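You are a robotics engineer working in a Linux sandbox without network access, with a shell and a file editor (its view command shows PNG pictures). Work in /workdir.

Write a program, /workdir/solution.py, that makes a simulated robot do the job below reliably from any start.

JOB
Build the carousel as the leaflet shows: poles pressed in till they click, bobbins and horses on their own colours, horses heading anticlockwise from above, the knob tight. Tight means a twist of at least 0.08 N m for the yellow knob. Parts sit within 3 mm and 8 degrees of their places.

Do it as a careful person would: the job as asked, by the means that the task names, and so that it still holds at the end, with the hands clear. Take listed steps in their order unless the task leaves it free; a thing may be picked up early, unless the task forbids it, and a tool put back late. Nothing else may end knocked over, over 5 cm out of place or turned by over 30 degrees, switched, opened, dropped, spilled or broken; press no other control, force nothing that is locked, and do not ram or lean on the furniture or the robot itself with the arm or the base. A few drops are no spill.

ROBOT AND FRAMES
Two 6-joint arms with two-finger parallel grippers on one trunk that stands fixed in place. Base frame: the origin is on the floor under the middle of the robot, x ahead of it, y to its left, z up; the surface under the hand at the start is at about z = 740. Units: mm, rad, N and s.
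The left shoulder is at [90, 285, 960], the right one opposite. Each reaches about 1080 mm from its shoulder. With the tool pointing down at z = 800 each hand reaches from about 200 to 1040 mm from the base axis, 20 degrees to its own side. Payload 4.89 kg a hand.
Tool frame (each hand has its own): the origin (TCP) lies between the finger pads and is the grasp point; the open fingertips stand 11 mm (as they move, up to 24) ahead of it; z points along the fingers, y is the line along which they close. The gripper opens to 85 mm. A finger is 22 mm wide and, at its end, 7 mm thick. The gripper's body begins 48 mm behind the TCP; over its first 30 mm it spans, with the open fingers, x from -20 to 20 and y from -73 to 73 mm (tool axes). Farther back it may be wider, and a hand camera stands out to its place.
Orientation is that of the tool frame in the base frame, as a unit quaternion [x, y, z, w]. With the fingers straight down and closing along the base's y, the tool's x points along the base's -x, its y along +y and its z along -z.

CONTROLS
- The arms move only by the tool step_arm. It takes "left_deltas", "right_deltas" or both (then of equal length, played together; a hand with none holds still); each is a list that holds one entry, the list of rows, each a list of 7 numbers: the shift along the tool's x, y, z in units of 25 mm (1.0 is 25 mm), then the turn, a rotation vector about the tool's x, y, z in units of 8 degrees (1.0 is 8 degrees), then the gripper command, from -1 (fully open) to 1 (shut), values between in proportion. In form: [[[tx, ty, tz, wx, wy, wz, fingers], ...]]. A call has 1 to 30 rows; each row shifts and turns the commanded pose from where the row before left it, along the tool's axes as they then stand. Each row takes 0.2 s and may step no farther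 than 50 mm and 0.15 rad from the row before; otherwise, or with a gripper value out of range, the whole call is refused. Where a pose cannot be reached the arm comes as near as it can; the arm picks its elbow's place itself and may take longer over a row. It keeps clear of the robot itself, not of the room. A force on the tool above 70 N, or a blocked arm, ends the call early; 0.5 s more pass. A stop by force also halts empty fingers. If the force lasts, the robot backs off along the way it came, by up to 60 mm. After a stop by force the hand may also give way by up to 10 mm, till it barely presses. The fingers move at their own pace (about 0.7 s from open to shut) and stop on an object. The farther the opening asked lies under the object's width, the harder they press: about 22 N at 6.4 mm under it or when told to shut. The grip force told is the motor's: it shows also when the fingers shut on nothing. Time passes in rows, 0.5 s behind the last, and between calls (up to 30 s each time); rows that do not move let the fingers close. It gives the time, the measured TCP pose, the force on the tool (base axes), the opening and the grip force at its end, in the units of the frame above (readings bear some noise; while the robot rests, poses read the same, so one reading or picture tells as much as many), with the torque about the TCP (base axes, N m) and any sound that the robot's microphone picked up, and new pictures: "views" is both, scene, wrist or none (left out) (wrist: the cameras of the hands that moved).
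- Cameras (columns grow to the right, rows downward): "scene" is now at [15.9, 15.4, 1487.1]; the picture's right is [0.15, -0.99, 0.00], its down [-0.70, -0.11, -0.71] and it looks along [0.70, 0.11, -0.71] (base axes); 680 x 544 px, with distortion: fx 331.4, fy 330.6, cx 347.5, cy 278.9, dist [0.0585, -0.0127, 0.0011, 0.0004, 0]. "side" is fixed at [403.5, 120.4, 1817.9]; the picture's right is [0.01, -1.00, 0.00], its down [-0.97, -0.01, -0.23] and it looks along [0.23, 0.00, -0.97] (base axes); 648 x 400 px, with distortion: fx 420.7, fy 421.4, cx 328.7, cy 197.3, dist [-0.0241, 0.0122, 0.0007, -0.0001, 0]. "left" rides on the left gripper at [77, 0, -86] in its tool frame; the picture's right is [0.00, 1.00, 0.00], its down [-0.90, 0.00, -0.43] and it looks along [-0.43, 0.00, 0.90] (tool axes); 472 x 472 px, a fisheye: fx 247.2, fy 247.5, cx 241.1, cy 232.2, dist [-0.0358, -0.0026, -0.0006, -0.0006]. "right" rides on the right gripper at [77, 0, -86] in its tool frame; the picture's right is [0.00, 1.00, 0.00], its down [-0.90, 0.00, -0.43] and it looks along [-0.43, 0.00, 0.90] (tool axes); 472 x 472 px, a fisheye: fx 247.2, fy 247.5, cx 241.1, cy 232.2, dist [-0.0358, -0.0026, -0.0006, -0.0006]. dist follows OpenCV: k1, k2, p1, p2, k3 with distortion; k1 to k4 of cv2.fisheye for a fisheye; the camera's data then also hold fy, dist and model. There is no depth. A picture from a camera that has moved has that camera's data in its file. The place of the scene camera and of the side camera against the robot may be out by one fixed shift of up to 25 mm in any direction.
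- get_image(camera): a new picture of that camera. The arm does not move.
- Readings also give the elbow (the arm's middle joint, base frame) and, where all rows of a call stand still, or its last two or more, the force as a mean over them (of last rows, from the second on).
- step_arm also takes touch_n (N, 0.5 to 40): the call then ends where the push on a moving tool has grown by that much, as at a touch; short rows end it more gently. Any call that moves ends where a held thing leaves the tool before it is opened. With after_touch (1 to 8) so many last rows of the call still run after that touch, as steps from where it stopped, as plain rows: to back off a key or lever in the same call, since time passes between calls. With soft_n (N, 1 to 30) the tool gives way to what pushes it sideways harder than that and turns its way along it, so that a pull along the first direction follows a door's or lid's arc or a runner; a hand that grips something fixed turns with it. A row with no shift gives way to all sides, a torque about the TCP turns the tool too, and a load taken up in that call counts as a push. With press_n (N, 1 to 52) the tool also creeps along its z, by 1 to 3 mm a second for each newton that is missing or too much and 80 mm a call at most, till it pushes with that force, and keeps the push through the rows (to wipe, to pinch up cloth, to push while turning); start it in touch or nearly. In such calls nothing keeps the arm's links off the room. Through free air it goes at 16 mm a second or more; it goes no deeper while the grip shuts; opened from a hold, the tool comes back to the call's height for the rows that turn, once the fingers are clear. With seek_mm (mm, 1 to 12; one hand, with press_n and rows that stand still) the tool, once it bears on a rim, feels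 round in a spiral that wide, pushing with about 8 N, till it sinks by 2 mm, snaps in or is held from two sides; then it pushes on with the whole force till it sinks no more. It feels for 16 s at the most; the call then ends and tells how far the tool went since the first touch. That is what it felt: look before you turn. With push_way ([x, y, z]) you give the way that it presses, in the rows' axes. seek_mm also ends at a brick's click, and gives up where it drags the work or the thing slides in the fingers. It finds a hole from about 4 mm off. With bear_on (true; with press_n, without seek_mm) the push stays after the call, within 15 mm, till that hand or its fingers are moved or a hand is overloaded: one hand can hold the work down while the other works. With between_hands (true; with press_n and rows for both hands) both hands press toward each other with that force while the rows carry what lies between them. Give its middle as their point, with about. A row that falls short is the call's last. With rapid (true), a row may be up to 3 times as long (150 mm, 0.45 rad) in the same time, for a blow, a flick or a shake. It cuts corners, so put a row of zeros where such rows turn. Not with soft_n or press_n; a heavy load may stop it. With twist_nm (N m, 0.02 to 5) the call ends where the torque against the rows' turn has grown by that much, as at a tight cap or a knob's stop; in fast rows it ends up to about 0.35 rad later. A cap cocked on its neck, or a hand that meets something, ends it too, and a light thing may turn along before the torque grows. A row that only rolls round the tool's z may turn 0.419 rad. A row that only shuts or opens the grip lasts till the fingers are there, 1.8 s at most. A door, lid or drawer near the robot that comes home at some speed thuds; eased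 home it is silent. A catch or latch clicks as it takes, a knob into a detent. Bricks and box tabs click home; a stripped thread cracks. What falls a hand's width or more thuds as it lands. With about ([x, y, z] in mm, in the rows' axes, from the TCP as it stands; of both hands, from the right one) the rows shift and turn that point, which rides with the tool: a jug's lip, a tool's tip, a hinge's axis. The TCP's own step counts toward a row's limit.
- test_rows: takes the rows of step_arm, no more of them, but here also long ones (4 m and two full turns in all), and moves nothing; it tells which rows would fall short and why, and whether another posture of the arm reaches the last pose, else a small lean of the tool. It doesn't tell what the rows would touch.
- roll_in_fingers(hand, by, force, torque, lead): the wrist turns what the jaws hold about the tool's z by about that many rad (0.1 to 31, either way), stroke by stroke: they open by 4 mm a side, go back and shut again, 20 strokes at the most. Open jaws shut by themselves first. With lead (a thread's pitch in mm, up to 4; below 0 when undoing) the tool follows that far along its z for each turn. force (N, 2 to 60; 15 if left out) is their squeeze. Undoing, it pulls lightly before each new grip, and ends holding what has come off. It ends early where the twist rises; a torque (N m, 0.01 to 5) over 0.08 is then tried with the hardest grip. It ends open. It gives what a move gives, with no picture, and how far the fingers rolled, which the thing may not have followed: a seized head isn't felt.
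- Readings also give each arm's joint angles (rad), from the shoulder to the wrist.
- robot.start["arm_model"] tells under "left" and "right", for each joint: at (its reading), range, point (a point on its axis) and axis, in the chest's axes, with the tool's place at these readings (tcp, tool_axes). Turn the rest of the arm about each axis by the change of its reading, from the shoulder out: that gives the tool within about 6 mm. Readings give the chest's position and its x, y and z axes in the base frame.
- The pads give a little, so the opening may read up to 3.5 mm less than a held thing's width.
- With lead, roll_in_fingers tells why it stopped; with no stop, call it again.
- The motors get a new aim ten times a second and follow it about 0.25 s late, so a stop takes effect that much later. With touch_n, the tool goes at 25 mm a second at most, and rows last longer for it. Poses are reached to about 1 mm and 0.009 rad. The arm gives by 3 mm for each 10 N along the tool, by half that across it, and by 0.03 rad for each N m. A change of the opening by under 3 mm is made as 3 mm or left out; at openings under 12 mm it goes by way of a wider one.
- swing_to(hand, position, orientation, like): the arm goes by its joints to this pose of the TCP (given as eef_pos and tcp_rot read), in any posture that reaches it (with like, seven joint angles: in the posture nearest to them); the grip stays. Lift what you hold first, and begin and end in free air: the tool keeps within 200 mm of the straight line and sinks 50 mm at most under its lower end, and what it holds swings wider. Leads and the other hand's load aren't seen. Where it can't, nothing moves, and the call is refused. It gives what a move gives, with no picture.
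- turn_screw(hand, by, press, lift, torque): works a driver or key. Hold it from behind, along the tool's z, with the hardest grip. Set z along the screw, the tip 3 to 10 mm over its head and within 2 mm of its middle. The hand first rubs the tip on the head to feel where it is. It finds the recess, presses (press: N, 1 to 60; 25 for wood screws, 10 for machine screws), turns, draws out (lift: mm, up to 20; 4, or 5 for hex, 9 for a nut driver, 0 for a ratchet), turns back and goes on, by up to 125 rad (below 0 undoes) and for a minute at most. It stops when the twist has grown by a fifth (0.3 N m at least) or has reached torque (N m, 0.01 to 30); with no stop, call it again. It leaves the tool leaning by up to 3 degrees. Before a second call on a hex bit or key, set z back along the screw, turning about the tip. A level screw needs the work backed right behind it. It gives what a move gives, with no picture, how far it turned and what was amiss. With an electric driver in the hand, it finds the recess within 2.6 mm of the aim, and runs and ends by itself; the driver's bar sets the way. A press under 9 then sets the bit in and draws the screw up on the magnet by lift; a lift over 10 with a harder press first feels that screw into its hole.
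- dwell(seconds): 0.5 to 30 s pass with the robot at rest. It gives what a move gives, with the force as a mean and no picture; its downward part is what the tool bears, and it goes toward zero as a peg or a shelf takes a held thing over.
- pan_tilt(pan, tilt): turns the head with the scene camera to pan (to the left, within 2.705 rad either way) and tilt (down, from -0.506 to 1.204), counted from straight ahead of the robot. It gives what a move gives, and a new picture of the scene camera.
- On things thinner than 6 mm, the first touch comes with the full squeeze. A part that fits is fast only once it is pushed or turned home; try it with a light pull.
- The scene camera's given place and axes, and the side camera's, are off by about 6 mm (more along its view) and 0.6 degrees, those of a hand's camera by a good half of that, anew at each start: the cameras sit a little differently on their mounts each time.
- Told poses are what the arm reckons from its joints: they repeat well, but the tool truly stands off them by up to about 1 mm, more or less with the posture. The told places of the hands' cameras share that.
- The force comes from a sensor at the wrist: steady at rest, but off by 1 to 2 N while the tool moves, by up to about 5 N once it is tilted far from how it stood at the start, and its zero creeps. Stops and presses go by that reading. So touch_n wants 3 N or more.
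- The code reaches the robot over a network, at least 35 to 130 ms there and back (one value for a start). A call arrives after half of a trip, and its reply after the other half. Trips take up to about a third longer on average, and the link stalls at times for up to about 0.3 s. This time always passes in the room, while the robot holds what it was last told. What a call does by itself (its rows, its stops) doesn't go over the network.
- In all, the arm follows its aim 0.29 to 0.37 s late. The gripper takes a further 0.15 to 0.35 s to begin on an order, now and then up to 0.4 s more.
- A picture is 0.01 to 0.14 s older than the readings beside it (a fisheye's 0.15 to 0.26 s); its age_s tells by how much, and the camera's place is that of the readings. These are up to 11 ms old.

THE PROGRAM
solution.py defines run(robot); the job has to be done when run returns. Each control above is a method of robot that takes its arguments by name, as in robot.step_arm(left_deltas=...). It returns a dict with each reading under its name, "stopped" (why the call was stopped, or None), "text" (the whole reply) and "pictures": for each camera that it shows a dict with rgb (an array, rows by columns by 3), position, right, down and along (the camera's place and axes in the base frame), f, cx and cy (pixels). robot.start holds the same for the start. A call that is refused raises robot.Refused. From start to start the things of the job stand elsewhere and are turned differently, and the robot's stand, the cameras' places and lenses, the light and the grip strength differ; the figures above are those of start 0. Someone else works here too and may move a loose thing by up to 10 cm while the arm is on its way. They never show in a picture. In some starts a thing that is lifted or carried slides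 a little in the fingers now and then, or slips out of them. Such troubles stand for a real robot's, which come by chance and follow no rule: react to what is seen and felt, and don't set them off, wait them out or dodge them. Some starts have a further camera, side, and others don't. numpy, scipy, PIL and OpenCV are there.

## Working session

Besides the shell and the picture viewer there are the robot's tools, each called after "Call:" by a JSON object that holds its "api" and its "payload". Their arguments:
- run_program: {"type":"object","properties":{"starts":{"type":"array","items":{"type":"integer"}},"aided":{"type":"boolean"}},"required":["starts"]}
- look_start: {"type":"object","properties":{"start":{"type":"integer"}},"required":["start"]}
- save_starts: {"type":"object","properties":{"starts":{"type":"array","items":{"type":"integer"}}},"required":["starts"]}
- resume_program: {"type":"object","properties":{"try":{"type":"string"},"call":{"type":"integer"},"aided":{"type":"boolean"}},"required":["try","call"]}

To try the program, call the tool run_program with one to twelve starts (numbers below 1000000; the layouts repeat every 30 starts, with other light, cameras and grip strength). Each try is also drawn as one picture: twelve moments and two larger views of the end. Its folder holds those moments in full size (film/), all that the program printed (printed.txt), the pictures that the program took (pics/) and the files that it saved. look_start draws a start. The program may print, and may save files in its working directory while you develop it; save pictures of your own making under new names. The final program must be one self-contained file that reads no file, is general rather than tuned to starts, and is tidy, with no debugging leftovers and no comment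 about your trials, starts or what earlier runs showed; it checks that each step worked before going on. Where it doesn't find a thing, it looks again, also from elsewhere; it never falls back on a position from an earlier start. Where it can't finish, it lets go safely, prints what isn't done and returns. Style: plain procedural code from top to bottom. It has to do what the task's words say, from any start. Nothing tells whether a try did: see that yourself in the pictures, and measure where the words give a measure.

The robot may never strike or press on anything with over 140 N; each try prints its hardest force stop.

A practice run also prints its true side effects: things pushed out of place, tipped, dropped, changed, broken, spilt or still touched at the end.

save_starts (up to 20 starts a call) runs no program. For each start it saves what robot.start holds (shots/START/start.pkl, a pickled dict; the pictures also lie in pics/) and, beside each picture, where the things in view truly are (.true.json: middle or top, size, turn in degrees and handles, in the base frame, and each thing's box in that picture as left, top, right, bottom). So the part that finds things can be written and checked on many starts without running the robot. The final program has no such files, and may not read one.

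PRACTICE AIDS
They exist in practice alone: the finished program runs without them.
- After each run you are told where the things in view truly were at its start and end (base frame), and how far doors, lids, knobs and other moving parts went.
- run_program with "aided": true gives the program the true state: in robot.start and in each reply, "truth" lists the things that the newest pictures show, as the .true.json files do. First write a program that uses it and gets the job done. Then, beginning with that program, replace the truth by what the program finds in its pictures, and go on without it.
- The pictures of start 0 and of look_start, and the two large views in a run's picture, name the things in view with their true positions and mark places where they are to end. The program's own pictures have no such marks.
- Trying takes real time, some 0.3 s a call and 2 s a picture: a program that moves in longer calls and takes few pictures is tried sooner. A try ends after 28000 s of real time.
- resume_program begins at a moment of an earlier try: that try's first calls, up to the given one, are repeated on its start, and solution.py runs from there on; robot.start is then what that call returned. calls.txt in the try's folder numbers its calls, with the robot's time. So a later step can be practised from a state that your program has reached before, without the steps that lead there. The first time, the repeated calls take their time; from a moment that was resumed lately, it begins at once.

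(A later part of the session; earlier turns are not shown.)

```bash
cd /workdir && cat src/4_skills.py
```

```text
# ---------------------------------------------------------------- keeping track of the table

def landmarks():
    """The things that show by their colour where they, and what moves with them, are."""
    return [t for t in standing() if t["colour"] in HUES and company(t)[0] is t]


def missing():
    """The things to be looked for, a fallen one first, since it may hide others."""
    return sorted((t for t in THINGS if t["state"] == "unseen" and company(t)[0] is t), key=lambda t: "hold" not in t)


def found_at(thing, pose, pictures):
    group = company(thing)
    if thing["kind"] == "rack" and pose[:2, 0] @ thing["pose"][:2, 0] < 0:
        pose = pose @ turn(0, 0, 180)
    carry_along(group, pose)
    for member in group:
        if member["state"] == "unseen":
            member["state"] = "loose"
    if thing["kind"] == "turntable":
        read_sockets(pictures)


def look(hand):
    """Takes a picture with a hand's camera and makes sure that the things in it are where they were."""
    picture, moved = take_picture(hand), []
    for thing in [] if missing() else landmarks():
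        pixels = silhouette(picture, thing, (thing["colour"],))
        in_sight = len(pixels) > 200 and sample(picture["lens"], project(picture, [[middle(thing)]])).all()
        views = colour_views(thing, [picture]) if in_sight else None
        if views and views[0][2].flat[pixels].sum() > max(200, 0.4 * len(pixels)):
            before, match = middle(thing), overlap(thing, thing["pose"], views)
            score, pose = search(thing, [picture], attitudes(thing)[0]) if match < 0.5 else (0, thing["pose"])
            if score > max(0.55, match + 0.3) and 15 < norm(apply(pose, thing["shape"]["middle"]) - before) < 150:
                found_at(thing, pose, [picture])
                moved.append(thing["name"])
            elif match < 0.12 and thing["state"] == "loose":
                thing["state"] = "unseen"
                moved.append(thing["name"])
    if moved:
        raise Setback("not where it was: " + ", ".join(moved))
    return picture


def go_and_look(hand, tool, target, aside=0):
    """Looks at a target from near a tool pose: from straight above it, or so far aside, where that is possible."""
    cloud, load, opening = obstacles(standing()), load_of(hand), reading(hand, "width")
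    over = shift(*(target + aside * tool[:3, 0] - apply(tool, CAMERA)) * [1, 1, 0]) @ tool
    offsets = np.array(list(itertools.product(range(-300, 301, 30), range(-300, 301, 30), range(0, 241, 30))))
    sights = apply(inv(over), target - offsets) - CAMERA
    off_axis = np.degrees(np.arccos(sights @ CAMERA_AXIS / norm(sights, axis=1)))
    detour = norm((offsets + over[:3, 3] - tool[:3, 3])[:, :2], axis=1)
    for offset in offsets[np.argsort(norm(offsets, axis=1) + 0.4 * detour + 8 * np.maximum(off_axis - 35, 0))]:
        view = shift(*offset) @ over
        blockers = [{"shape": hand_shape(round(opening)), "pose": view}]
        blockers += [{"shape": load[0], "pose": view @ inv(load[1])}] if load else []
        if (clearance(hand, view, opening, cloud, load) >= 14
                and not hidden(np.array([target]), apply(view, CAMERA), blockers, 6)[0]):
            travel(hand, view)
            return look(hand)
    raise Setback(f"the {hand} hand finds no place to look from")


def look_round(hand, target, height):
    """Pictures of a target from three sides, with the tool at least so high above it."""
    take_over(hand)
    if held_by(hand):
        return [go_and_look(hand, tool_pose(hand), target, aside) for aside in (0, -70)]
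    set_fingers(hand, 85)
    ahead = np.degrees(np.arctan2(target[1] - 300 * SIDE[hand], target[0]))
    return [go_and_look(hand, shift(*target) @ raised(pointing(ahead + angle), height), target, 55)
            for angle in (-120, 0, 120)]


def overview(forward):
    """Pictures of the whole table from above everything that stands on it."""
    for hand in SIDE:
        park(hand)
    pictures = [prepare("scene", command("pan_tilt", pan=0.0, tilt=0.8)["pictures"]["scene"], [])]
    for hand, side in SIDE.items():
        take_over(hand)
        set_fingers(hand, 85)
        for x, y, angle in ((680, 450, -80), (500, 320, 0), (740, 300, 0), (640, 60, 70)):
            attitude = pointing(angle * side)
            travel(hand, shift(*[x + forward, y * side, 1140] - apply(attitude, CAMERA)) @ attitude)
            pictures.append(take_picture(hand))
    return pictures


def survey():
    """Finds the things on the table, then how the hands' cameras sit on their mounts, then the things anew."""
    pictures = STATE["overview"] = overview(0)
    find_table(pictures)
    for cameras in (SIDE, ()):
        list_things()
        for thing in missing():
            score, pose = search(thing, pictures, attitudes(thing)[0])
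            if score > 0.36:
                found_at(thing, pose, pictures)
        for hand in cameras:
            calibrate(hand, [p for p in pictures if p["camera"] == hand], [t for t in landmarks() if t["kind"] != "rack"])


def calibrate_closely(hand):
    """Refines a camera's mount with near views of a horse from three sides."""
    tall = obstacles(standing())
    tall = tall[tall[:, 2] > TABLE + 70]
    home = np.array([600, 150 * SIDE[hand], TABLE])
    spots = [middle(thing) for thing in landmarks() if thing["kind"] in ("horse", "bobbin", "turntable", "canopy")]
    spot = max(spots, key=lambda s: min(norm((tall - s)[:, :2], axis=1).min(initial=150), 150) - 0.3 * norm(s - home))
    pictures = look_round(hand, spot, 85) + [p for p in STATE["overview"] if p["camera"] == hand]
    calibrate(hand, pictures, [t for t in landmarks() if t["kind"] != "rack" and lean(t["pose"]) < 5])


def recognise(thing, pictures):
    """The best match and its pose for a thing that may stand, lie, or have slid into its seat."""
    options = [search(thing, pictures, ways) for ways in attitudes(thing)]
    if "hold" in thing:
        seat = seat_of(thing)[0]
        options.append((overlap(thing, seat, colour_views(thing, pictures)) + 0.1, seat))
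    if thing["kind"] in SMALL:
        options = [((score + 2 * edges_found(thing, pose, pictures)) / 3, pose) for score, pose in options]
    return max(options, key=lambda option: option[0])


def find_again(thing):
    """Looks for a thing where it last was, then all over the table, and measures how it rests."""
    loaded = next(filter(held_by, SIDE), None)

    def look_at(pose, height):
        spot = np.clip(apply(pose, thing["shape"]["middle"]), [0, -700, TABLE + 15], [950, 700, TABLE + 15])
        return look_round(loaded or ("left" if spot[1] > 0 else "right"), spot, height)

    for forward in [None] * int(thing["pose"][0, 3] > 0) + [-70, 25] * (not loaded):
        score, pose = recognise(thing, look_at(thing["pose"], 220) if forward is None else overview(forward))
        if score > 0.25:
            top = apply(pose, thing["shape"]["corners"])[:, 2].max() - TABLE
            pictures = look_at(pose, top + 65 if thing["kind"] in SMALL else 260)
            score, pose = recognise(thing, pictures)
            if score > 0.52:
                break
    else:
        raise Setback(f"the {thing['name']} is nowhere to be seen")
    if "hold" in thing and np.array_equal(pose, seat_of(thing)[0]):
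        thing.update(state="mounted", pose=pose)
        return found_at(thing, pose, pictures) if thing["kind"] == "turntable" else None
    found_at(thing, pose, pictures)
    flat = abs(wrap(4 * lean(pose))) < 4
    guesses = [(thing["pose"], [2, 2, 0, 0, 0, 4], 0), (thing["pose"], [3, 3, 4, 4, 4, 4], 0.2 * flat)]
    fit_best(company(thing), pictures, guesses[:1 + ("hold" in thing)])


def locate(thing, pictures):
    """Measures anew where a loose thing is."""
    group, before = company(thing), thing["pose"]
    lead, poses = group[0], [group[0]["pose"]]
    if len(pictures) == 1:
        poses.append(slide_to_best(lead, lead["pose"], colour_views(lead, pictures), (8, 4, 2))[1])
    if fit_best(group, pictures, [(pose, [2, 2, 0.3, 0, 0, 3], 0) for pose in poses]) < 0.45:
        carry_along(group, poses[0])
        lead["state"] = "unseen"
        raise Setback(f"the {lead['name']} does not stand as it did")
    if "slot" in thing:
        fit([thing], pictures, [0.5, 0.5, 0, 0.4, 0.4, 0], thing["pose"])
    if apart(before, thing["pose"]) > 8:
        raise Setback(f"the {thing['name']} is not quite where it was")


def check_hold(thing, picture):
    """Measures how a part lies in the fingers. Returns whether it has stayed there without sliding or swinging."""
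    tool, before = tool_pose(thing["hand"]), thing["pose"]
    pads = tool @ shift(0, 0, 12)
    guesses = [(before, [0.7, 0.6, 0.5, 0.2, 0.5, 0.4], 0)]
    if fit_best([thing], [picture], guesses, pads) < 0.75:
        for angle, drop in itertools.product(range(-36, 37, 6), (0, 6, 12)):
            slid = pads @ turn(0, angle, 0) @ inv(pads) @ raised(before, -drop)
            guesses.append((slid, [2, 0.6, 3, 0.2, 3, 0.4], 0.22 + abs(angle) / 300))
        fit_best([thing], [picture], guesses, pads)
    thing["hold"] = inv(thing["pose"]) @ tool
    picture["blockers"][1] = dict(thing)
    change = inv(before) @ thing["pose"]
    return norm(change[:3, 3]) < 3 and lean(change) < 3


def measure_carousel(pictures):
    parts = carousel()
    turning = len(parts) > 1
    carry_along(parts, raised(parts[0]["pose"], TABLE - the("foot")["pose"][2, 3]))
    if fit(parts, pictures, [2, 2, 0.7, 0, 0, 4 * turning], parts[0]["pose"]) < 0.5:
        score, pose = search(parts[0], pictures[-1:], attitudes(parts[0])[0])
        if score > 0.4:
            found_at(parts[0], pose, pictures[-1:])
        raise Setback("the carousel does not stand as it did")


# ---------------------------------------------------------------- choosing grips and placings

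def seat_of(thing):
    """The pose in which a part belongs, and the height over it at which it meets its shaft or hole."""
    kind = thing["kind"]
    if kind in SEAT:
        return raised(upright(the("foot")["pose"]), SEAT[kind]), AXLE_TOP - SEAT[kind]
    turntable = the("turntable")
    index = thing["socket"] if kind == "pole" else turntable["sockets"].index(thing["colour"])
    socket = upright(turntable["pose"]) @ socket_place(index) @ turn(0, 0, 90)
    if kind == "pole":
        return raised(socket, POLE_SEAT), SOCKET_TOP - POLE_SEAT
    rests_on = SOCKET_TOP + BOBBIN_HEIGHT[thing["colour"]] * (kind == "horse")
    return raised(socket, rests_on - mouth(thing)[2]), POLE_SEAT + POLE_LENGTH - rests_on


def mouth(thing):
    """The point of a part that meets its shaft or hole first."""
    return np.array([0, 0, BELLY if thing["kind"] == "horse" else 0])


def hover_height(thing):
    return seat_of(thing)[1] + mouth(thing)[2] + (15 if thing["kind"] == "pole" else 10)


def in_the_way(thing):
    """The loose things that reach into a part's seat."""
    back = inv(seat_of(thing)[0])
    return [other for other in standing([thing]) if other["state"] == "loose" and other["kind"] in SMALL
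            and distance_to(thing["shape"]["solids"], apply(back, obstacles([other])), 5) < 5]


def hold_on(thing, angle, tilt):
    """The width gripped, and the tool's pose in the frame of the thing."""
    top = thing["shape"]["corners"][:, 2].max()
    if lean(thing["pose"]) < 45:
        width, height, depth = {"turntable": (38, 31.5, 12), "column": (36, 98, 12), "pole": (12, 110, 16),
                                "bobbin": (22, top - 3.5, 10), "horse": (20, 30, 10), "canopy": (34, 48, 12),
                                "knob": (30, 13, 7)}[thing["kind"]]
    else:
        width, height, radius = {"column": (36, 60, 18), "pole": (12, 100, 6), "bobbin": (22, top - 7, 11),
                                 "horse": (58, 20, 10), "knob": (30, 14, 15)}[thing["kind"]]
        depth = min(8, (radius - 2 - 11 * np.cos(np.radians(tilt))) / np.sin(np.radians(abs(tilt))),
                    (height - 3 - 11 * np.sin(np.radians(abs(tilt)))) / np.cos(np.radians(tilt)))
    return width, shift(0, 0, height) @ pointing(angle, tilt) @ shift(0, 0, depth - fingertip(width))


def grip_families(thing):
    """(pose, tilt, angles): the grips of one family differ only by the part's symmetry."""
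    kind, pose = thing["kind"], thing["pose"]
    if lean(pose) >= 45:
        poses = [pose] + [upended(thing)] * (kind in ("column", "pole", "bobbin"))
        return [(way, tilt, [np.degrees(np.arctan2(way[2, 1], way[2, 0])) + 180 * (tilt > 0)])
                for way in poses for tilt in ((-55, -65, 55) if kind == "horse" else (45, -45, -60, -70, -86))]
    if kind == "horse":
        return [(pose, tilt, [angle]) for tilt in (0, 15, -15, 28, -28) for angle in (0, 180)]
    tilts = {"turntable": (41, -53), "pole": (0, 20, -20)}.get(kind, (0, 20, 40))
    return [(pose, tilt, range(0, 360, 15)) for tilt in tilts]


def best_grip(thing, hand, pose, tilt, angles):
    """The best of a family of grips that the hand can reach and has room for, or None."""
    cloud = obstacles(standing([thing]))
    if thing["kind"] == "turntable":
        cloud = np.vstack([cloud] + [apply(pose, s["corners"]) for s in thing["shape"]["solids"][2:]])
    beside = cloud[cloud[:, 2] > floor_at(middle(thing), thing) + 1] + [0, 0, 15]
    options = []
    for angle in angles:
        width, hold = hold_on(thing, angle, tilt)
        tool = pose @ hold
        arm = posture(hand, raised(tool, 60))
        if arm and arm["spare"] > 14 and clearance(hand, tool, width, cloud) > 1:
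            for gap in (20, 9):
                room = min(clearance(hand, raised(tool, h), width + gap, beside) for h in (15, 35, 55, 80, 120))
                if room > gap / 5:
                    merit = room + gap / 2 - 10 - abs(arm["roll"]) / 60 - max(0, arm["stretch"] - 740) / 10
                    merit -= abs(tilt) / 4 + 8 * (thing["kind"] == "horse" and angle == 180)    # head hides bore
                    options.append({"merit": merit, "hand": hand, "pose": pose, "hold": hold,
                                    "width": width, "gap": gap})
                    break
    return max(options, key=lambda option: option["merit"], default=None)


def choose_placing(thing, hand, hold, width):
    """The best (merit, turn on the seat, height left to slide) for putting a part on from a hold, or None."""
    kind = thing["kind"]
    if kind == "knob" and lean(hold) < 175 or kind == "horse" and width > 30 or in_the_way(thing):
        return None
    (seat, entry), hover = seat_of(thing), hover_height(thing)
    cloud = obstacles(standing([thing]))
    wanted = -160 if kind == "knob" else (posture(hand, thing["pose"] @ hold) or {"roll": 0})["roll"]
    options = []
    for angle in [0] if kind == "horse" else range(0, 360, 20):
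        tool = seat @ turn(0, 0, angle) @ hold
        arm = posture(hand, raised(tool, hover + 10))
        if arm is None or arm["spare"] < (8 if thing["state"] == "held" else 14):
            continue
< truncated lines 296-331 >
...tures)
    travel(hand, raised(thing["pose"] @ hold, 32))
    locate(thing, pictures + [look(hand)])
    tool = thing["pose"] @ hold
    settle(hand, raised(tool, 25), (0, 0, 12), 1.0)
    try:
        if not lower(hand, tool_pose(hand)[2, 3] - tool[2, 3], 4, 5) and tool_pose(hand)[2, 3] > tool[2, 3] + 2:
            raise Setback(f"the fingers met something on the way to the {thing['name']}")
        settle(hand, tool, (0, 0, 12), 0.7)
        set_fingers(hand, max(width - 14, 1))
        feel(hand)
        if not -0.15 * width - 1 < reading(hand, "width") - width < 3:
            raise Setback(f"the fingers did not close on the {thing['name']}")
    except Setback:
        set_fingers(hand, width + grip["gap"])
        rise(hand, 40)
        company(thing)[0]["state"] = "unseen"
        raise
    off = inv(tool) @ tool_pose(hand)
    hold = hold @ twist([off[0, 3], 0, off[2, 3], 0, turn_vector(off)[1], 0])
    thing.update(state="held", hand=hand, hold=hold, width=reading(hand, "width"))
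    thing.pop("slot", None)
    rise(hand, 34 if thing["kind"] == "pole" else 16, 5)


def release(thing, state, pose, height):
    """Opens the fingers, notes where the part should now be, and withdraws upwards."""
    thing.update(state=state, pose=pose)
    set_fingers(thing["hand"], thing["width"] + 9)
    rise(thing["hand"], height)


def free_spots(thing):
    """Spots on the table with room for a part, those first that are near it and within both arms' reach."""
    room = elbow_room(thing)[::7, ::7]
    spots = table_grid(0)[::7, ::7][room > 20]
    stretch = np.hypot(spots[:, 0] - 60, abs(spots[:, 1]) + 420)
    merit = np.minimum(room[room > 20], 60) - np.maximum(stretch - 820, 0) - norm(spots - middle(thing), axis=1) / 15
    return spots[np.argsort(-merit)]


def choose_spot(thing):
    """An upright pose on the table that the hand can give its part; if possible, one from which it can be put on."""
    hand, cloud, poses = thing["hand"], obstacles(standing()), []
    tipped = turn(*thing["hold"][:3, 1] * -28 * (thing["kind"] == "knob" and lean(thing["hold"]) < 105))    # it rights itself
    for spot in free_spots(thing)[:150]:
        ways = [shift(*spot) @ turn(0, 0, angle) @ tipped for angle in range(0, 360, 30)]
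        ways = [way for way in ways if all(
            clearance(hand, raised(way @ thing["hold"], height), thing["width"] + 9, cloud + [0, 0, 15]) > 10
            for height in (15, 40, 70))]
        ways.sort(key=lambda way: norm(turn_vector(inv(thing["pose"]) @ way)))
        for way in ways[:12 if thing["kind"] == "horse" else 1]:
            if choose_grip(dict(thing, state="loose", pose=way), True):
                return way
            poses.append(way)
        if len(poses) > 15:
            break
    if not poses:
        raise Setback(f"there is no room to set the {thing['name']} down")
    return poses[0]


def set_down(thing):
    """Stands a held part on a free spot of the table."""
    hand, pose = thing["hand"], choose_spot(thing)
    travel(hand, raised(pose @ thing["hold"], 20))
    check_hold(thing, look(hand))
    settle(hand, raised(pose @ thing["hold"], 15), within=1.5)
    lower(hand, 24, 0.8, 3.5)
    release(thing, "loose", upright(pose), 45)


def shift_aside(thing):
    """Stands a part on a better spot; if it is hemmed in, a neighbour is moved instead."""
    loose = [t for t in standing() if t["state"] == "loose" and t["kind"] in ORDER and (t is thing or "slot" not in t)]
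    for part in sorted(loose, key=lambda t: norm(middle(t) - middle(thing)))[:3]:
        grip = choose_grip(part, False)
        if grip and norm(obstacles([part]) - middle(thing), axis=1).min() < 70:
            pick(part, grip)
            return set_down(part)
    company(thing)[0]["state"] = "unseen"
    raise Setback(f"neither hand can take the {thing['name']}")


# ---------------------------------------------------------------- putting a part on

def aim(thing, angle, height, offset=(0, 0)):
    """The tool pose that holds a part at a height over its seat, and the part's mouth in the tool frame."""
    pose = shift(*offset, height) @ seat_of(thing)[0] @ turn(0, 0, angle)
    return pose @ thing["hold"], apply(inv(thing["hold"]), mouth(thing))


def entrance(thing):
    """The top of the shaft or hole that takes a part."""
    seat, entry = seat_of(thing)
    return apply(raised(seat, entry), mouth(thing))


def height_left(thing):
    return thing["pose"][2, 3] - seat_of(thing)[0][2, 3]


def take_bearings(thing, pictures):
    """Measures a held part and, as exactly as possible, the place where it goes on. A part that has slid
    is stood down to be gripped anew, unless it is a pole, which would not stand safely."""
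    if not check_hold(thing, pictures[-1]) and thing["kind"] != "pole":
        set_down(thing)
        raise Setback(f"the {thing['name']} slid in the fingers")
    measure_carousel(pictures)
    fit(carousel(), pictures, [0.6, 0.6, 0.4, 0, 0, 0], focus=entrance(thing))


def gauge(pole, angle):
    """A picture tells only the line on which the end of a held pole lies; a touch on its socket's rim tells where."""
    hand, entry = pole["hand"], seat_of(pole)[1]
    outward = (entrance(pole) - the("foot")["pose"][:3, 3])[:2] * 10 / SOCKET_CIRCLE
    settle(hand, *aim(pole, angle, hover_height(pole), outward), within=1.5)
    touched = not lower(hand, hover_height(pole) - entry + 9, 0.8, 3.5)
    if touched and abs(entry - height_left(pole)) > 1.5:
        sight = pole["pose"][:3, 3] - apply(tool_pose(hand), CAMERA)
        pole["hold"] = inv(shift(*sight * (entry - height_left(pole)) / sight[2]) @ pole["pose"]) @ tool_pose(hand)
    rise(hand, 5 if touched else 14, 2.5)


def feel_down(thing, angle, height):
    """Lowers a part to a height over its seat. Where it catches, it is shifted the way that it is pushed,
    or else to the next spot of a spiral. Returns whether it got there."""
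    hand, entry = thing["hand"], seat_of(thing)[1]
    hanging, guesses = feel(hand), 0
    if lower(hand, height_left(thing) - entry - 4, 2.5):
        settle(hand, *aim(thing, angle, entry + 3))
    for _ in range(12):
        slowly = height_left(thing) - max(entry - 20, height)
        through = slowly < 1 or lower(hand, slowly, 0.8, 4)
        if through and height_left(thing) > height + 1.5:
            lower(hand, height_left(thing) - height, 5, 8)
        if height_left(thing) < height + 2:
            return True
        play(hand, [raised(tool_pose(hand), -1.8)])
        force = feel(hand) - hanging
        if force[2] < 1.5:
            continue
        if norm(force[:2]) > max(0.8, 0.3 * force[2]):
            here = apply(thing["pose"], mouth(thing)) - entrance(thing)
            offset = here[:2] + force[:2] / norm(force[:2])
        else:
            guesses += 1
            pitch = 0.5 if height_left(thing) < entry - 6 else 1.2
            offset = pitch * np.sqrt(guesses) * np.array([np.cos(2.4 * guesses), np.sin(2.4 * guesses)])
        rise(hand, 4, 2)
        settle(hand, *aim(thing, angle, height_left(thing), offset))
    return False


def heard_click():
    return any(line.startswith("heard") and ("snap" in line or "click" in line)
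               for line in STATE["readings"]["text"].splitlines())


def press(hand, depth):
    """Pushes a pole down against the arm's spring and eases off again. Returns whether it is home:
    it clicked, or it bears more than any push fit takes."""
    lower(hand, depth, 0.6, 30)
    clicked = heard_click()
    force = feel(hand)[2]
    clicked |= heard_click() or force > 26
    rise(hand, max(0.25 * force, 1), 2)
    return clicked or heard_click()


def start_thread(hand):
    """Turns the knob as far as the wrist goes, pressing lightly, and tries with a pull whether it holds."""
    tool, hanging = tool_pose(hand), feel(hand)[2]
    angles = np.arange(8, 160 - posture(hand, tool)["roll"], 11)
    play(hand, [tool @ turn(*tool[2, :3] * -angle) for angle in angles], press_n=4, twist_nm=KNOB_TWIST)
    height = tool_pose(hand)[2, 3]
    rise(hand, 4 + 0.3 * max(0, feel(hand)[2] - hanging), 0.7)
    if feel(hand)[2] > hanging - 3 or tool_pose(hand)[2, 3] > height + 2:
        return False
    play(hand, [raised(tool_pose(hand), -3.7)])
    return True


def mount(thing):
    """Carries a held part to its shaft or hole, lowers it and lets go."""
    hand, kind = thing["hand"], thing["kind"]
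    placing = choose_placing(thing, hand, thing["hold"], thing["width"])
    if placing:
        pictures = [go_and_look(hand, aim(thing, placing[1], hover_height(thing) + 10)[0], entrance(thing))]
        take_bearings(thing, pictures)
        placing = choose_placing(thing, hand, thing["hold"], thing["width"])
    if not placing:
        set_down(thing)
        raise Setback(f"the {thing['name']} needs another grip")
    _, angle, left = placing
    travel(hand, aim(thing, angle, hover_height(thing))[0])
    take_bearings(thing, pictures + [look(hand)])
    if kind == "pole":
        gauge(thing, angle)
    height = 9 if kind == "knob" else max(left, 5)
    arrived = feel_down(thing, angle, height) or height_left(thing) < seat_of(thing)[1] - 50
    if not arrived or kind == "knob" and not start_thread(hand):
        rise(hand, hover_height(thing) - height_left(thing), 4)
        if kind != "pole":
            set_down(thing)
        raise Setback(f"the {thing['name']} did not go on")
    if kind == "pole":
        lower(hand, 10, 0.8, 3.5)
        thing["fast"] = press(hand, 9)
    elif kind != "knob" and not left:
        lower(hand, 7, 0.8, 3.5)
    if kind == "knob":
        thing["state"] = "mounted"
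        tighten(thing)
    else:
        release(thing, "mounted", seat_of(thing)[0] @ turn(0, 0, angle), hover_height(thing) - height_left(thing) + 15)


# ---------------------------------------------------------------- making a part fast and checking it

def tighten(knob):
    """Screws the knob down with the hand that is around it, till it resists with the twist wanted."""
    hand, stopped = knob["hand"], None
    for _ in range(6):
        stopped = stopped or command("roll_in_fingers", hand=hand, by=31, force=20, torque=KNOB_TWIST,
                                     lead=THREAD_PITCH)["stopped"]
    knob["fast"] = "torque asked for" in (stopped or "")
    release(knob, "mounted", seat_of(knob)[0], 45)


def make_fast(thing):
    """Comes back to a mounted part to press a pole home with the fingertips, to square a horse between
    the fingers, or to tighten the knob."""
    grip, kind = choose_grip(thing, False), thing["kind"]
    if grip is None:
        raise Setback(f"neither hand can get at the {thing['name']}")
    hand, hold, above = grip["hand"], raised(grip["hold"], 5 * (kind == "knob")), max(hover_height(thing), 40)
    thing.update(hand=hand, hold=hold, width=grip["width"])
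    take_over(hand)
    set_fingers(hand, 0 if kind == "pole" else grip["width"] + grip["gap"])
    measure_carousel([go_and_look(hand, raised(thing["pose"] @ hold, above + 20), middle(thing))])
    travel(hand, raised(thing["pose"] @ hold, above))
    settle(hand, raised(thing["pose"] @ hold, above), within=0.8)
    touched = not lower(hand, above, 0.8 if kind == "pole" else 3, 4)
    if touched != (kind == "pole"):
        rise(hand, above)
        thing["state"] = "unseen"
        raise Setback(f"the {thing['name']} is not felt in its place")
    if kind == "knob":
        tighten(thing)
        return
    if kind == "pole":
        thing["fast"] = press(hand, 10)
    else:
        set_fingers(hand, grip["width"] - 14)
        thing["fast"] = abs(reading(hand, "width") - grip["width"] + 1) < 3
    release(thing, "mounted", thing["pose"], above + 15)


def inspect(thing):
    """Looks whether a mounted part is in its place and, if it is a horse, heads the right way."""
    hand, assumed = thing["hand"], thing["pose"]
    take_over(hand)
    picture = go_and_look(hand, raised(assumed @ thing["hold"], hover_height(thing) + 15), middle(thing), 60)
    measure_carousel([picture])
    assumed = thing["pose"]
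    share = fit([thing], [picture], [0.5, 0.5, 2, 0.3, 0.3, 6 * (thing["kind"] == "horse")], assumed)
    error, thing["pose"] = inv(assumed) @ thing["pose"], assumed
    if share < 0.35 or abs(error[2, 3]) > 7:
        thing["state"] = "unseen"
        raise Setback(f"the {thing['name']} is not in its place")
    if thing["kind"] not in ("pole", "knob"):
        thing["fast"] = abs(heading(error)) < 4.5


def install(thing):
    """Brings a part, from whatever state it is in, into its place."""
    if thing["state"] == "loose":
        for other in in_the_way(thing):
            shift_aside(other)
        grip = choose_grip(thing, True)
        if grip is None:
            shift_aside(thing)
            grip = choose_grip(thing, True)
        if grip is None:
            raise Setback(f"neither hand can put the {thing['name']} on")
        pick(thing, grip)
    if thing["state"] == "held":
        mount(thing)
    if not thing["fast"]:
        inspect(thing)
    if not thing["fast"]:
        make_fast(thing)
    if not thing["fast"]:
        raise Setback(f"the {thing['name']} does not sit right")


# ---------------------------------------------------------------- the job

def persist(step, *arguments):
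    """Runs a step; after a setback it looks for what went missing and runs the step again."""
    for tries_left in reversed(range(8)):
        try:
            for thing in missing():
                find_again(thing)
            return step(*arguments)
        except Setback as setback:
            if not tries_left:
                raise
            print(f"Trying again: {setback}.")


def withdraw(hand):
    """Puts down what a hand still holds and takes it away from the work."""
    for _ in range(3):
        try:
            if held_by(hand):
                set_down(held_by(hand))
            return park(hand)
        except Setback as setback:
            print(f"Withdrawing: {setback}.")


def build():
    for kind in ORDER:
        parts = [thing for thing in THINGS if thing["kind"] == kind]
        for thing in parts:
            persist(install, thing)
        if kind == "horse":
            for horse in parts[:-1]:        # a later horse may have nudged an earlier one
                horse["fast"] = False
                persist(install, horse)


def run(robot):
    STATE.update(robot=robot, readings=robot.start, tint={}, opening={hand: 85 for hand in SIDE},
                 mount={camera: np.eye(4) for camera in ("scene", *SIDE)})
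    try:
        survey()
        for hand in reversed(SIDE):
            persist(calibrate_closely, hand)
        build()
        print("The carousel is built.")
    except Setback as setback:
        missing = [thing["name"] for kind in ORDER for thing in THINGS if thing["kind"] == kind and not thing["fast"]]
        print(f"Giving up: {setback}. Not done: {', '.join(missing)}.")
    for hand in SIDE:
        withdraw(hand)
```

```bash
cd /workdir && sed -n 285,340p src/4_skills.py
```

```text
    if kind == "knob" and lean(hold) < 175 or kind == "horse" and width > 30 or in_the_way(thing):
        return None
    (seat, entry), hover = seat_of(thing), hover_height(thing)
    cloud = obstacles(standing([thing]))
    wanted = -160 if kind == "knob" else (posture(hand, thing["pose"] @ hold) or {"roll": 0})["roll"]
    options = []
    for angle in [0] if kind == "horse" else range(0, 360, 20):
        tool = seat @ turn(0, 0, angle) @ hold
        arm = posture(hand, raised(tool, hover + 10))
        if arm is None or arm["spare"] < (8 if thing["state"] == "held" else 14):
            continue
        least = 1.5 if thing["state"] == "held" else 3
        left = next((h for h in ([-8] if kind == "pole" else range(0, int(max(1, min(entry - 30, 46))), 3))
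                     if clearance(hand, raised(tool, h), width + 8, cloud) > least + 2), None)
        if left is not None:
            rooms = [clearance(hand, raised(tool, h), width + 8, cloud) for h in np.linspace(left + 6, hover, 8)]
            if min(rooms) > least:
                merit = min(*rooms, 10) + 0.5 * rooms[-1] - 0.3 * max(left, 0) - max(0, arm["stretch"] - 760) / 10
                options.append((merit - abs(arm["roll"] - wanted) / 60, angle, max(left, 0)))
    return max(options, default=None)


def choose_grip(thing, to_mount):
    """The best grip on a part; with to_mount, the best from which it can also be put on. None if there is none."""
    best = None
    for family, hand in itertools.product(grip_families(thing), SIDE):
        grip = best_grip(thing, hand, *family)
        if grip and to_mount and (best is None or grip["merit"] + 17.5 > best["merit"]):
            placing = choose_placing(thing, hand, grip["hold"], grip["width"])
            grip = placing and dict(grip, merit=grip["merit"] + placing[0])
        elif to_mount:
            continue
        if grip and (best is None or grip["merit"] > best["merit"]):
            best = grip
    return best


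# ---------------------------------------------------------------- taking a part and setting it down

def pick(thing, grip):
    """Looks at a part from above and again from close by, grips it and lifts it."""
    hand, hold, width = grip["hand"], grip["hold"], grip["width"]
    thing["pose"] = grip["pose"]
    take_over(hand)
    set_fingers(hand, width + grip["gap"])
    pictures = [go_and_look(hand, raised(thing["pose"] @ hold, 60), middle(thing))]
    locate(thing, pictures)
    travel(hand, raised(thing["pose"] @ hold, 32))
    locate(thing, pictures + [look(hand)])
    tool = thing["pose"] @ hold
    settle(hand, raised(tool, 25), (0, 0, 12), 1.0)
    try:
        if not lower(hand, tool_pose(hand)[2, 3] - tool[2, 3], 4, 5) and tool_pose(hand)[2, 3] > tool[2, 3] + 2:
            raise Setback(f"the fingers met something on the way to the {thing['name']}")
        settle(hand, tool, (0, 0, 12), 0.7)
        set_fingers(hand, max(width - 14, 1))
```

```bash
cd /workdir && cat src/2_vision.py
```

```text
# ---------------------------------------------------------------- pictures

def eye(picture):
    """The camera's pose: the told one with the correction found for its mount."""
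    return picture["told"] @ STATE["mount"][picture["camera"]]


def project(picture, points):
    local = apply(inv(eye(picture)), points)
    x, y, z = local[..., 0], local[..., 1], local[..., 2]
    k = picture["dist"]
    if picture["model"] == "fisheye":
        r = np.hypot(x, y) + 1e-9
        angle = np.minimum(np.arctan2(r, z), 1.5)
        scale = angle * np.polyval([k[3], k[2], k[1], k[0], 1], angle ** 2) / r
        u, v = x * scale, y * scale
    else:
        depth = np.maximum(z, np.hypot(x, y) / 1.6 + 1e-9)
        x, y = x / depth, y / depth
        r2 = x * x + y * y
        scale = np.polyval([k[4], k[1], k[0], 1], r2)
        u = x * scale + 2 * k[2] * x * y + k[3] * (r2 + 2 * x * x)
        v = y * scale + k[2] * (r2 + 2 * y * y) + 2 * k[3] * x * y
    return np.stack([picture["f"] * u + picture["cx"], picture["fy"] * v + picture["cy"]], -1)


def sample(image, pixels):
    """An image's values at a two-dimensional array of pixel places; zero beyond its border."""
    pixels = pixels.astype(np.float32)
    return cv2.remap(image.astype(np.float32, copy=False), pixels[..., 0], pixels[..., 1], cv2.INTER_LINEAR)


def paint(mask, pixels):
    cv2.fillConvexPoly(mask, cv2.convexHull((pixels * 16).round().astype(np.int32)), 1, shift=4)


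def outline_points(piece):
    return np.vstack([piece["corners"], piece["edges"][::1 + len(piece["edges"]) // 80, 0]])


def grown(mask, pixels):
    return cv2.dilate(mask.astype(np.uint8), np.ones((2 * pixels + 1, 2 * pixels + 1), np.uint8)) > 0


def table_grid(height, step=4):
    x, y = np.mgrid[260:1160:step, -780:780:step]
    return np.stack([x, y, np.full(x.shape, TABLE + height)], -1)


def grid_cells(points):
    """Where points lie in the table's grid, as pixel places."""
    return (points[..., 1::-1] - [-780, 260]) / 4


def prepare(camera, raw, blockers):
    """Adds to a picture its camera's pose, the pixels not covered by the hand, and balanced colours."""
    picture = dict(raw, camera=camera, blockers=blockers, told=np.eye(4), silhouettes={})
    axes = np.array([raw["right"], raw["down"], raw["along"]]).T
    picture["told"][:3] = np.c_[Rotation.from_matrix(axes).as_matrix(), raw["position"]]
    rgb = raw["rgb"].astype(np.float32)
    rows, columns = np.indices(rgb.shape[:2])
    covered = np.ones(rgb.shape[:2], np.uint8)
    covered[1:-1, 1:-1] = 0
    if raw["model"] == "fisheye":
        covered[np.hypot(columns - raw["cx"], rows - raw["cy"]) > 0.98 * raw["f"]] = 1
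    picture["lens"] = ~grown(covered, 2)
    for blocker in blockers[:1]:
        for piece in blocker["shape"]["solids"]:
            paint(covered, project(picture, apply(blocker["pose"], outline_points(piece))))
    picture["open"] = ~grown(covered, 2)
    smooth = cv2.GaussianBlur(rgb, (0, 0), 0.7) + 1
    spots = project(picture, table_grid(0, 12)[16:56, 28:-28])
    seen = sample(smooth, spots)[sample(picture["open"], spots) > 0.99]
    tints = seen / seen.mean(1, keepdims=True)
    if camera not in STATE["tint"]:
        tint = np.median(tints, 0)
        for window in (0.1, 0.04):
            tint = np.median(tints[abs(tints - tint).max(1) < window], 0)
        STATE["tint"][camera] = tint
    grey = seen[abs(tints - STATE["tint"][camera]).max(1, initial=0) < 0.05]
    level = np.median(grey) if len(grey) > 30 else np.median(smooth[picture["open"]])
    picture["hsv"] = cv2.cvtColor(smooth / STATE["tint"][camera] / np.float32(level), cv2.COLOR_RGB2HSV)
    picture["contrast"] = rgb - 0.35 * rgb.mean(2, keepdims=True)
    return picture


def coloured(picture, colour):
    hue, saturation, value = cv2.split(picture["hsv"])
    if colour == "paper":
        return (saturation < 0.16) & (value > 1.12)
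    if colour == "white":       # narrow, and brighter than the table round about
        pale = np.float32((saturation < 0.16) & (value > 0.62))
        table = (cv2.blur(value * pale, (45, 45)) + 0.1) / (cv2.blur(pale, (45, 45)) + 0.1)
        broad = cv2.morphologyEx(np.maximum(value * pale, table), cv2.MORPH_OPEN, np.ones((21, 21), np.uint8))
        return value * pale > 1.09 * broad
    if colour == "grey":
        return (saturation < 0.07) & (value > 0.62)
    low, high, least = HUES[colour]
    return ((hue - low) % 360 < high - low) & (saturation > least) & (saturation * value > 0.09)


def hidden(points, viewpoint, things, margin=-0.3):
    """Which points have one of the things, grown by the margin, between them and the viewpoint."""
    result = np.zeros(len(points), bool)
    for thing in things:
        back = inv(thing["pose"])
        start, ends = apply(back, viewpoint), apply(back, points)
        rays = ends - start
        for piece in thing["shape"]["solids"]:
            along = np.clip(rays @ (piece["centre"] - start) / (rays ** 2).sum(1), 0, 1)
            near = norm(start + along[:, None] * rays - piece["centre"], axis=1) < piece["radius"] + margin + 2
            if near.any():
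                normals, offsets = piece["planes"][:, :3], piece["planes"][:, 3] - margin
                a, b = normals @ start + offsets, ends[near] @ normals.T + offsets
                crossing = a / np.where(a == b, 1e-9, a - b)
                enter = np.where(a > 0, np.where(b > 0, 2, crossing), 0).max(1)
                leave = np.where((a <= 0) & (b > 0), crossing, 1).min(1)
                result[near] |= enter < leave
    return result


# ---------------------------------------------------------------- finding things by their colour

def silhouette(picture, thing, colours=None):
    """The pixels that a thing covers with its pieces of these colours, or with all."""
    key = (id(thing["shape"]), thing["pose"].tobytes(), eye(picture).tobytes(), colours)
    if key not in picture["silhouettes"]:
        drawn = np.zeros(picture["open"].shape, np.uint8)
        for piece in thing["shape"]["solids"]:
            if colours is None or piece["colour"] in colours:
                paint(drawn, project(picture, apply(thing["pose"], outline_points(piece))))
        picture["silhouettes"][key] = np.flatnonzero(drawn)
    return picture["silhouettes"][key]


def colour_views(thing, pictures):
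    """For each picture: the pixels of the thing's colour that no other thing accounts for, and the pixels
    in which the thing would show."""
    alike = (thing["colour"],) + ALIKE.get(thing["colour"], ())
    views = []
    for picture in pictures:
        covered, taken = np.zeros((2, *picture["open"].shape), bool)
        for other in standing() + picture["blockers"][1:]:
            if other["shape"] is not thing["shape"]:
                covered.flat[silhouette(picture, other, ("wood", "steel") if other["kind"] == "foot" else None)] = True
                taken.flat[silhouette(picture, other, alike + ("paper",))] = True
        mask = coloured(picture, thing["colour"]) & picture["open"] & ~grown(taken, 2)
        views.append((picture, mask, picture["open"] & ~grown(covered | taken, 2) | mask))
    return views


def overlap(thing, pose, views):
    """How well the thing at this pose covers the pixels of its colour there, from 0 to 1."""
    pieces = [outline_points(s) for s in thing["shape"]["solids"] if s["colour"] == thing["colour"]]
    points, cuts = apply(pose, np.vstack(pieces)), np.cumsum([len(p) for p in pieces])[:-1]
    both, either = 0, 25
    for picture, mask, usable in views:
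        pixels = project(picture, points)
        border = 4 + 0.15 * np.ptp(pixels, axis=0).min()
        low = np.maximum(pixels.min(0) - border, 0).astype(int)
        high = np.minimum(pixels.max(0) + border + 1, mask.shape[::-1]).astype(int)
        if (high > low).all():
            window = np.s_[low[1]:high[1], low[0]:high[0]]
            drawn = np.zeros(mask[window].shape, np.uint8)
            for part in np.split(pixels - low, cuts):
                paint(drawn, part)
            both += np.count_nonzero(drawn & mask[window])
            either += np.count_nonzero(drawn & usable[window] | mask[window])
            either += 0.2 * np.count_nonzero(drawn > usable[window])
    return both / either


def slide_to_best(thing, pose, views, steps):
    """Shifts and turns a pose on the table for as long as the overlap grows."""
    best = overlap(thing, pose, views)
    degrees_per_mm = 115 / np.ptp(thing["shape"]["corners"], axis=0).max()
    for step in steps:
        for _ in range(12):
            before = best
            for x, y, angle in np.vstack([np.eye(3), -np.eye(3)]) * step:
                pivot = shift(*apply(pose, thing["shape"]["middle"])) @ turn(0, 0, heading(pose @ turn(0, 0, 90)))
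                trial = pivot @ shift(x, y, 0) @ turn(0, 0, angle * degrees_per_mm) @ inv(pivot) @ pose
                score = overlap(thing, trial, views)
                if score > best + 1e-3:
                    best, pose = score, trial
            if best == before:
                break
    return best, pose


def mosaic(views, height):
    """The share of the views in which each spot of a level plane shows the colour."""
    grid = table_grid(height)
    hits, seen = 0, 0
    for picture, mask, usable in views:
        spots = project(picture, grid)
        hits, seen = hits + sample(mask, spots), seen + sample(usable, spots)
    return hits / (seen + 0.3)


def find_table(pictures):
    """Marks the spots of the grid that belong to the grey table, and where the far halves of its neighbours begin."""
    grey = mosaic([(p, coloured(p, "grey") & p["open"], p["open"]) for p in pictures], 0) > 0.45
    grey = cv2.morphologyEx(grey.astype(np.uint8), cv2.MORPH_OPEN, np.ones((7, 7), np.uint8))
    _, labels, stats, _ = cv2.connectedComponentsWithStats(grey)
    large = [i for i in range(1, len(stats)) if stats[i, cv2.CC_STAT_AREA] > 0.2 * stats[1:, cv2.CC_STAT_AREA].max()]
    STATE["table"] = np.zeros_like(grey)
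    paint(STATE["table"], np.argwhere(np.isin(labels, large))[:, ::-1])
    spots = table_grid(0)[STATE["table"] > 0]
    half_way = spots[:, 0].min() + 356
    across = spots[spots[:, 0] == half_way, 1]
    STATE["neighbours"] = [shift(half_way, across.max() + 262, TABLE), shift(half_way, across.min() - 262, TABLE)]


def on_table(thing, pose):
    return sample(grown(STATE["table"], 10), grid_cells(apply(pose, [thing["shape"]["corners"]]).clip(max=1150))).all()


def vacant(thing):
    """The spots of the table's grid on which no other thing stands."""
    taken = np.zeros_like(STATE["table"])
    for other in standing(company(thing)):
        paint(taken, grid_cells(apply(other["pose"], other["shape"]["corners"])))
    return STATE["table"] > taken


def elbow_room(thing):
    """For each spot of the table's grid, the room round a thing that stands there."""
    near_edge = grown(np.pad(STATE["table"][1:-1, 1:-1], 1) == 0, 7)
    size = norm(thing["shape"]["corners"][:, :2], axis=1).max()
    return 4 * cv2.distanceTransform(np.uint8(vacant(thing) & ~near_edge), cv2.DIST_L2, 5) - size


def may_have_fallen(thing):
    return thing["kind"] in SMALL and "hold" in thing


def floor_at(spot, thing):
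    """The height of what a thing rests on at a spot: the table, the foot or the turntable."""
    plates = [(the("foot"), 85, 18), (the("turntable"), 98, 12)] if may_have_fallen(thing) else []
    return max([TABLE] + [plate["pose"][2, 3] + height for plate, radius, height in plates
                          if plate["state"] in ("loose", "mounted") and apart(plate["pose"], shift(*spot)) < radius])


def resting(thing, attitude, spot):
    """The pose of a thing that rests in this attitude with its middle over the spot."""
    centre = apply(attitude, thing["shape"]["middle"])
    bottom = apply(attitude, thing["shape"]["corners"])[:, 2].min()
    return shift(spot[0] - centre[0], spot[1] - centre[1], floor_at(spot, thing) - bottom) @ attitude


def attitudes(thing):
    """The ways in which a thing may rest, as far as they look different: a list of the upright ones,
    then a list for each side on which it may lie or slope at which it may lean."""
    kind = thing["kind"]
    angles = {"horse": range(0, 360, 20), "rack": range(-90, 90, 10), "canopy": range(0, 60, 12),
              "leaflet": range(-40, 41, 10)}.get(kind, [0])
    sides = {"horse": [(90, 0, 0), (-90, 0, 0)], "knob": [(0, 90, 0), (0, 134, 0)],
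             "pole": [(0, 90 - slope, 0) for slope in (0, 10, 20, 32, 44)]}.get(kind, [(0, 90, 0)] * (kind in SMALL))
    round_about = range(0, 360, 10 if kind == "pole" else 20)
    return [[turn(0, 0, angle) for angle in angles]] + [[turn(0, 0, angle) @ turn(*side) for angle in round_about]
                                                        for side in sides]


def search(thing, pictures, ways):
    """The best overlap and its pose for a thing anywhere on the table, in one of these attitudes."""
    views = colour_views(thing, pictures)
    size = np.ptp(apply(ways[0], thing["shape"]["corners"]), axis=0)
    height = 15 if thing["kind"] == "foot" else size[2] / 2
    heat = cv2.GaussianBlur(mosaic(views, height), (0, 0), np.sqrt(size[0] * size[1]) / 14)
    heat *= STATE["table"] if may_have_fallen(thing) else vacant(thing)
    heat *= cv2.erode(STATE["table"], np.ones((1, 1 + int(size[:2].min() / 6)), np.uint8))
    grid, least = table_grid(height), 0.3 * heat.max()
    found = [(0.0, thing["pose"])]
    for _ in range(4):
        if heat.max() <= max(least, 0.02):
            break
        spot = grid[np.unravel_index(heat.argmax(), heat.shape)]
        heat[norm(grid - spot, axis=2) < 15 + size[:2].max() / 2] = 0
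        starts = [raised(resting(thing, way, spot), SEAT[thing["kind"]] if thing["state"] == "mounted" else 0)
                  for way in ways]
        starts.sort(key=lambda pose: -overlap(thing, pose, views))
        steps = [step for step in (32, 16, 8, 4, 2, 1) if step <= max(4, size[:2].max() / 10)][:4]
        found += [slide_to_best(thing, pose, views, steps) for pose in starts[:1 + len(starts) // 6]]
    return max(found, key=lambda entry: entry[0] * on_table(thing, entry[1]))


def read_sockets(pictures):
    """Finds how the turntable is turned and, the first time, in which order its sockets are coloured."""
    turntable = the("turntable")
    centre = shift(*turntable["pose"][:3, 3])
    band = apply(centre, np.stack([circle(SOCKET_CIRCLE + r, SOCKET_TOP - 3, count=360) for r in range(-10, 11, 2)]))
    shares = dict.fromkeys(BOBBIN_HEIGHT, 0)
    for picture, colour in itertools.product(pictures, shares):
        hue, saturation, _ = cv2.split(picture["hsv"])
        mask = coloured(picture, colour) & picture["open"] & ((abs(hue - 37) > 8) | (saturation > 0.68))
        shares[colour] += gaussian_filter1d(sample(mask, project(picture, band)).mean(0), 7, mode="wrap")

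    def match(order):
        return sum(np.roll(shares[colour], -72 * index) for index, colour in enumerate(order))

    if "sockets" not in turntable:
        order = max(itertools.permutations(shares), key=lambda order: match(order).max())
        turntable.update(sockets=order, shape=turntable_shape(order))
    carry_along(company(turntable), centre @ turn(0, 0, match(turntable["sockets"]).argmax()))


# ---------------------------------------------------------------- measuring things by their edges

def edge_profiles(things, picture, span, focus=None):
    """For the visible edge points, or those near a focus: place, pixels across the edge per mm, whether
    it is a contour, and the picture's edge strength at each half pixel across it."""
    viewpoint = eye(picture)[:3, 3]
    chosen = []
    for thing in things:
        edges = thing["shape"]["edges"] @ thing["pose"][:3, :3].T
        edges[:, 0] += thing["pose"][:3, 3]
        if focus is not None:
            edges = edges[norm(edges[:, 0] - focus, axis=1) < 22]
        facing = np.einsum("nkj,nj->nk", edges[:, 2:], viewpoint - edges[:, 0]) > 0
        sharp = (edges[:, 2] * edges[:, 3]).sum(1) < 0.3
        contour = facing[:, 0] != facing[:, 1]
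        chosen.append((edges[contour | sharp & facing.all(1)], contour[contour | sharp & facing.all(1)]))
    edges, contour = (np.concatenate(column) for column in zip(*chosen))
    points = edges[:, 0]
    if len(points) < 6:
        return None
    pixels = project(picture, points)
    blockers = [b for b in picture["blockers"] if b["shape"] is not things[0]["shape"]]
    keep = sample(picture["lens"], pixels[None])[0] > 0.99
    keep[keep] = ~hidden(points[keep], viewpoint, blockers, 1.5)
    keep[keep] = ~hidden(points[keep], viewpoint, standing(things) + things)
    if keep.sum() < 6:
        return None
    edges, contour, points, pixels = edges[keep], contour[keep], points[keep], pixels[keep]
    slope = np.stack([project(picture, points + 0.1 * axis) - pixels for axis in np.eye(3)], -1) / 0.1
    along = np.einsum("nij,nj->ni", slope, edges[:, 1])
    along /= norm(along, axis=1, keepdims=True) + 1e-9
    across = along[:, ::-1] * [1, -1]
    across *= np.where(np.einsum("ni,nij,nj->n", across, slope, edges[:, 2] + edges[:, 3]) < 0, -1, 1)[:, None]
    line = pixels[:, None] + across[:, None] * np.arange(-2 * span, 2 * span + 1)[:, None] / 2
    profile = sum(sample(picture["contrast"], line + along[:, None] * side) for side in (-1, 0, 1)) / 3
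    strength = 2 * norm(gaussian_filter1d(profile, 1.2, axis=1, order=1, mode="nearest"), axis=2)
    return points, np.einsum("ni,nij->nj", across, slope), contour, strength


def nearest_edges(strength, window):
    """The offset in pixels of the best edge near each profile's middle, and the weight it deserves."""
    offsets = (np.arange(1, strength.shape[1] - 1) - strength.shape[1] // 2) / 2
    before, here, after = strength[:, :-2], strength[:, 1:-1], strength[:, 2:]
    merit = np.where((here > before) & (here >= after), here, 0) * np.exp(-0.5 * np.outer(1 / window, offsets) ** 2)
    rows, best = np.arange(len(strength)), merit.argmax(1)
    a, b, c = before[rows, best], here[rows, best], after[rows, best]
    offset = offsets[best] + np.clip(0.25 * (c - a) / np.maximum(2 * b - a - c, 1e-6), -0.25, 0.25)
    return offset, b ** 2 / (b ** 2 + 5 ** 2) / (1 + (offset / (0.6 * window)) ** 2) ** 2


def twist_slopes(points, slopes, frame):
    """Pixels across each edge for a shift (mm) and a turn (degrees) in the axes of a frame."""
    arms, local = apply(inv(frame), points), slopes @ frame[:3, :3]
    return np.c_[local, np.radians(np.cross(arms, local))]


def fit(things, pictures, spread, frame=None, focus=None):
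    """Moves things as one body till their edges lie on those in the pictures. spread holds the expected
    errors along and about the frame's axes. Returns the share of the edges found in the last picture;
    of a held part, the edges along the fingers count little, since no slide moves them."""
    frame = shift(*middle(things[0])) if frame is None else frame
    spread = np.array(spread, float) + 1e-4
    poses = [thing["pose"] for thing in things]
    chance = np.random.default_rng(0)
    six, share = np.zeros(6), 0.0
    for window in (None, 2.0, 1.4, 1.2):
        seen = [edge_profiles(things, picture, 5 if window else 24, focus) for picture in pictures]
        seen = [entry for entry in seen if entry is not None]
        if not seen:
            return 0.0
        points, slopes, contour, strength = (np.concatenate(column) for column in zip(*seen))
        nearness = np.clip(norm(slopes, axis=1) / 1.4, 1, 2.5)
        slopes = twist_slopes(points, slopes, frame @ shift(*six[:3]))
        if window is None:
            few = chance.permutation(len(points))[:400]
            merit = strength[few] ** 2 / (strength[few] ** 2 + 8 ** 2)
            for scale in (1.3, 0.5, 0.2):
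                trials = np.vstack([six, six + chance.normal(size=(1500, 6)) * spread * scale])
                cells = np.clip((2 * slopes[few] @ trials.T + 48.5).astype(int), 0, 96)
                scores = np.take_along_axis(gaussian_filter1d(merit, 0.5 + scale, axis=1), cells, 1).mean(0)
                six = trials[(scores - 0.004 * ((trials / spread) ** 2).sum(1)).argmax()]
        else:
            offset, weight = nearest_edges(strength, window * nearness)
            last = np.s_[-len(seen[-1][0]):]
            sideways = slopes[last, 1] ** 2 / (slopes[last, :3] ** 2).sum(1)
            share = np.average(weight[last] > 0.15, weights=1.1 - sideways * (things[0]["state"] == "held"))
            weight *= min(1, 40 * len(pictures) / len(weight)) / 0.3 ** 2
            terms, prior = np.c_[slopes, contour], np.r_[spread, 0.7] ** -2
            six = six + np.linalg.solve(terms.T * weight @ terms + np.diag(prior),
                                        terms.T @ (weight * offset) - prior * np.r_[six, 0])[:6]
        for thing, pose in zip(things, poses):
            thing["pose"] = frame @ twist(six) @ inv(frame) @ pose
    return share


def fit_best(things, pictures, guesses, frame=None):
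    """Fits things from several (pose, spread, doubt) and keeps what, less its doubt, matches best."""
    results = []
    for pose, spread, doubt in guesses:
        carry_along(things, pose)
        results.append((fit(things, pictures, spread, frame), doubt, things[0]["pose"]))
    share, _, pose = max(results, key=lambda result: result[0] - result[1])
    carry_along(things, pose)
    return share


def edges_found(thing, pose, pictures):
    """The share of its edges that the pictures show for a thing at about this pose."""
    trial = dict(thing, pose=pose)
    fit([trial], pictures, [2, 2, 1, 2, 2, 4])
    return np.mean([fit([trial], [picture], np.zeros(6)) for picture in pictures])


def calibrate(camera, pictures, things):
    """Finds how a hand's camera sits on its mount, from pictures of the same things from several sides."""
    prior = np.r_[[4, 4, 6, 0.5, 0.5, 0.5, 0.3], [5, 5, 3] * len(things)] ** -2.0
    total = np.zeros(len(prior))
    for window in (5.0, 4.0, 3.0, 2.5, 2.0, 1.5, 1.2, 1.2):
        matrix, vector = np.diag(prior), -prior * total
        for picture, (index, thing) in itertools.product(pictures, enumerate(things)):
            seen = edge_profiles([thing], picture, 10)
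            if seen is not None:
                points, slopes, contour, strength = seen
                offset, weight = nearest_edges(strength, window)
                weight *= min(1, 60 / len(weight)) * np.mean(weight > 0.15) ** 2 / 0.3 ** 2
                terms = np.zeros((len(points), len(prior)))
                terms[:, :7] = np.c_[-twist_slopes(points, slopes, eye(picture)), contour]
                terms[:, 7 + 3 * index:10 + 3 * index] = twist_slopes(points, slopes, thing["pose"])[:, [0, 1, 5]]
                matrix, vector = matrix + terms.T * weight @ terms, vector + terms.T @ (weight * offset)
        change = np.linalg.solve(matrix, vector)
        total += change
        STATE["mount"][camera] = STATE["mount"][camera] @ twist(change[:6])
        for thing, (x, y, angle) in zip(things, change[7:].reshape(-1, 3)):
            carry_along(company(thing), thing["pose"] @ twist([x, y, 0, 0, 0, angle]))
```

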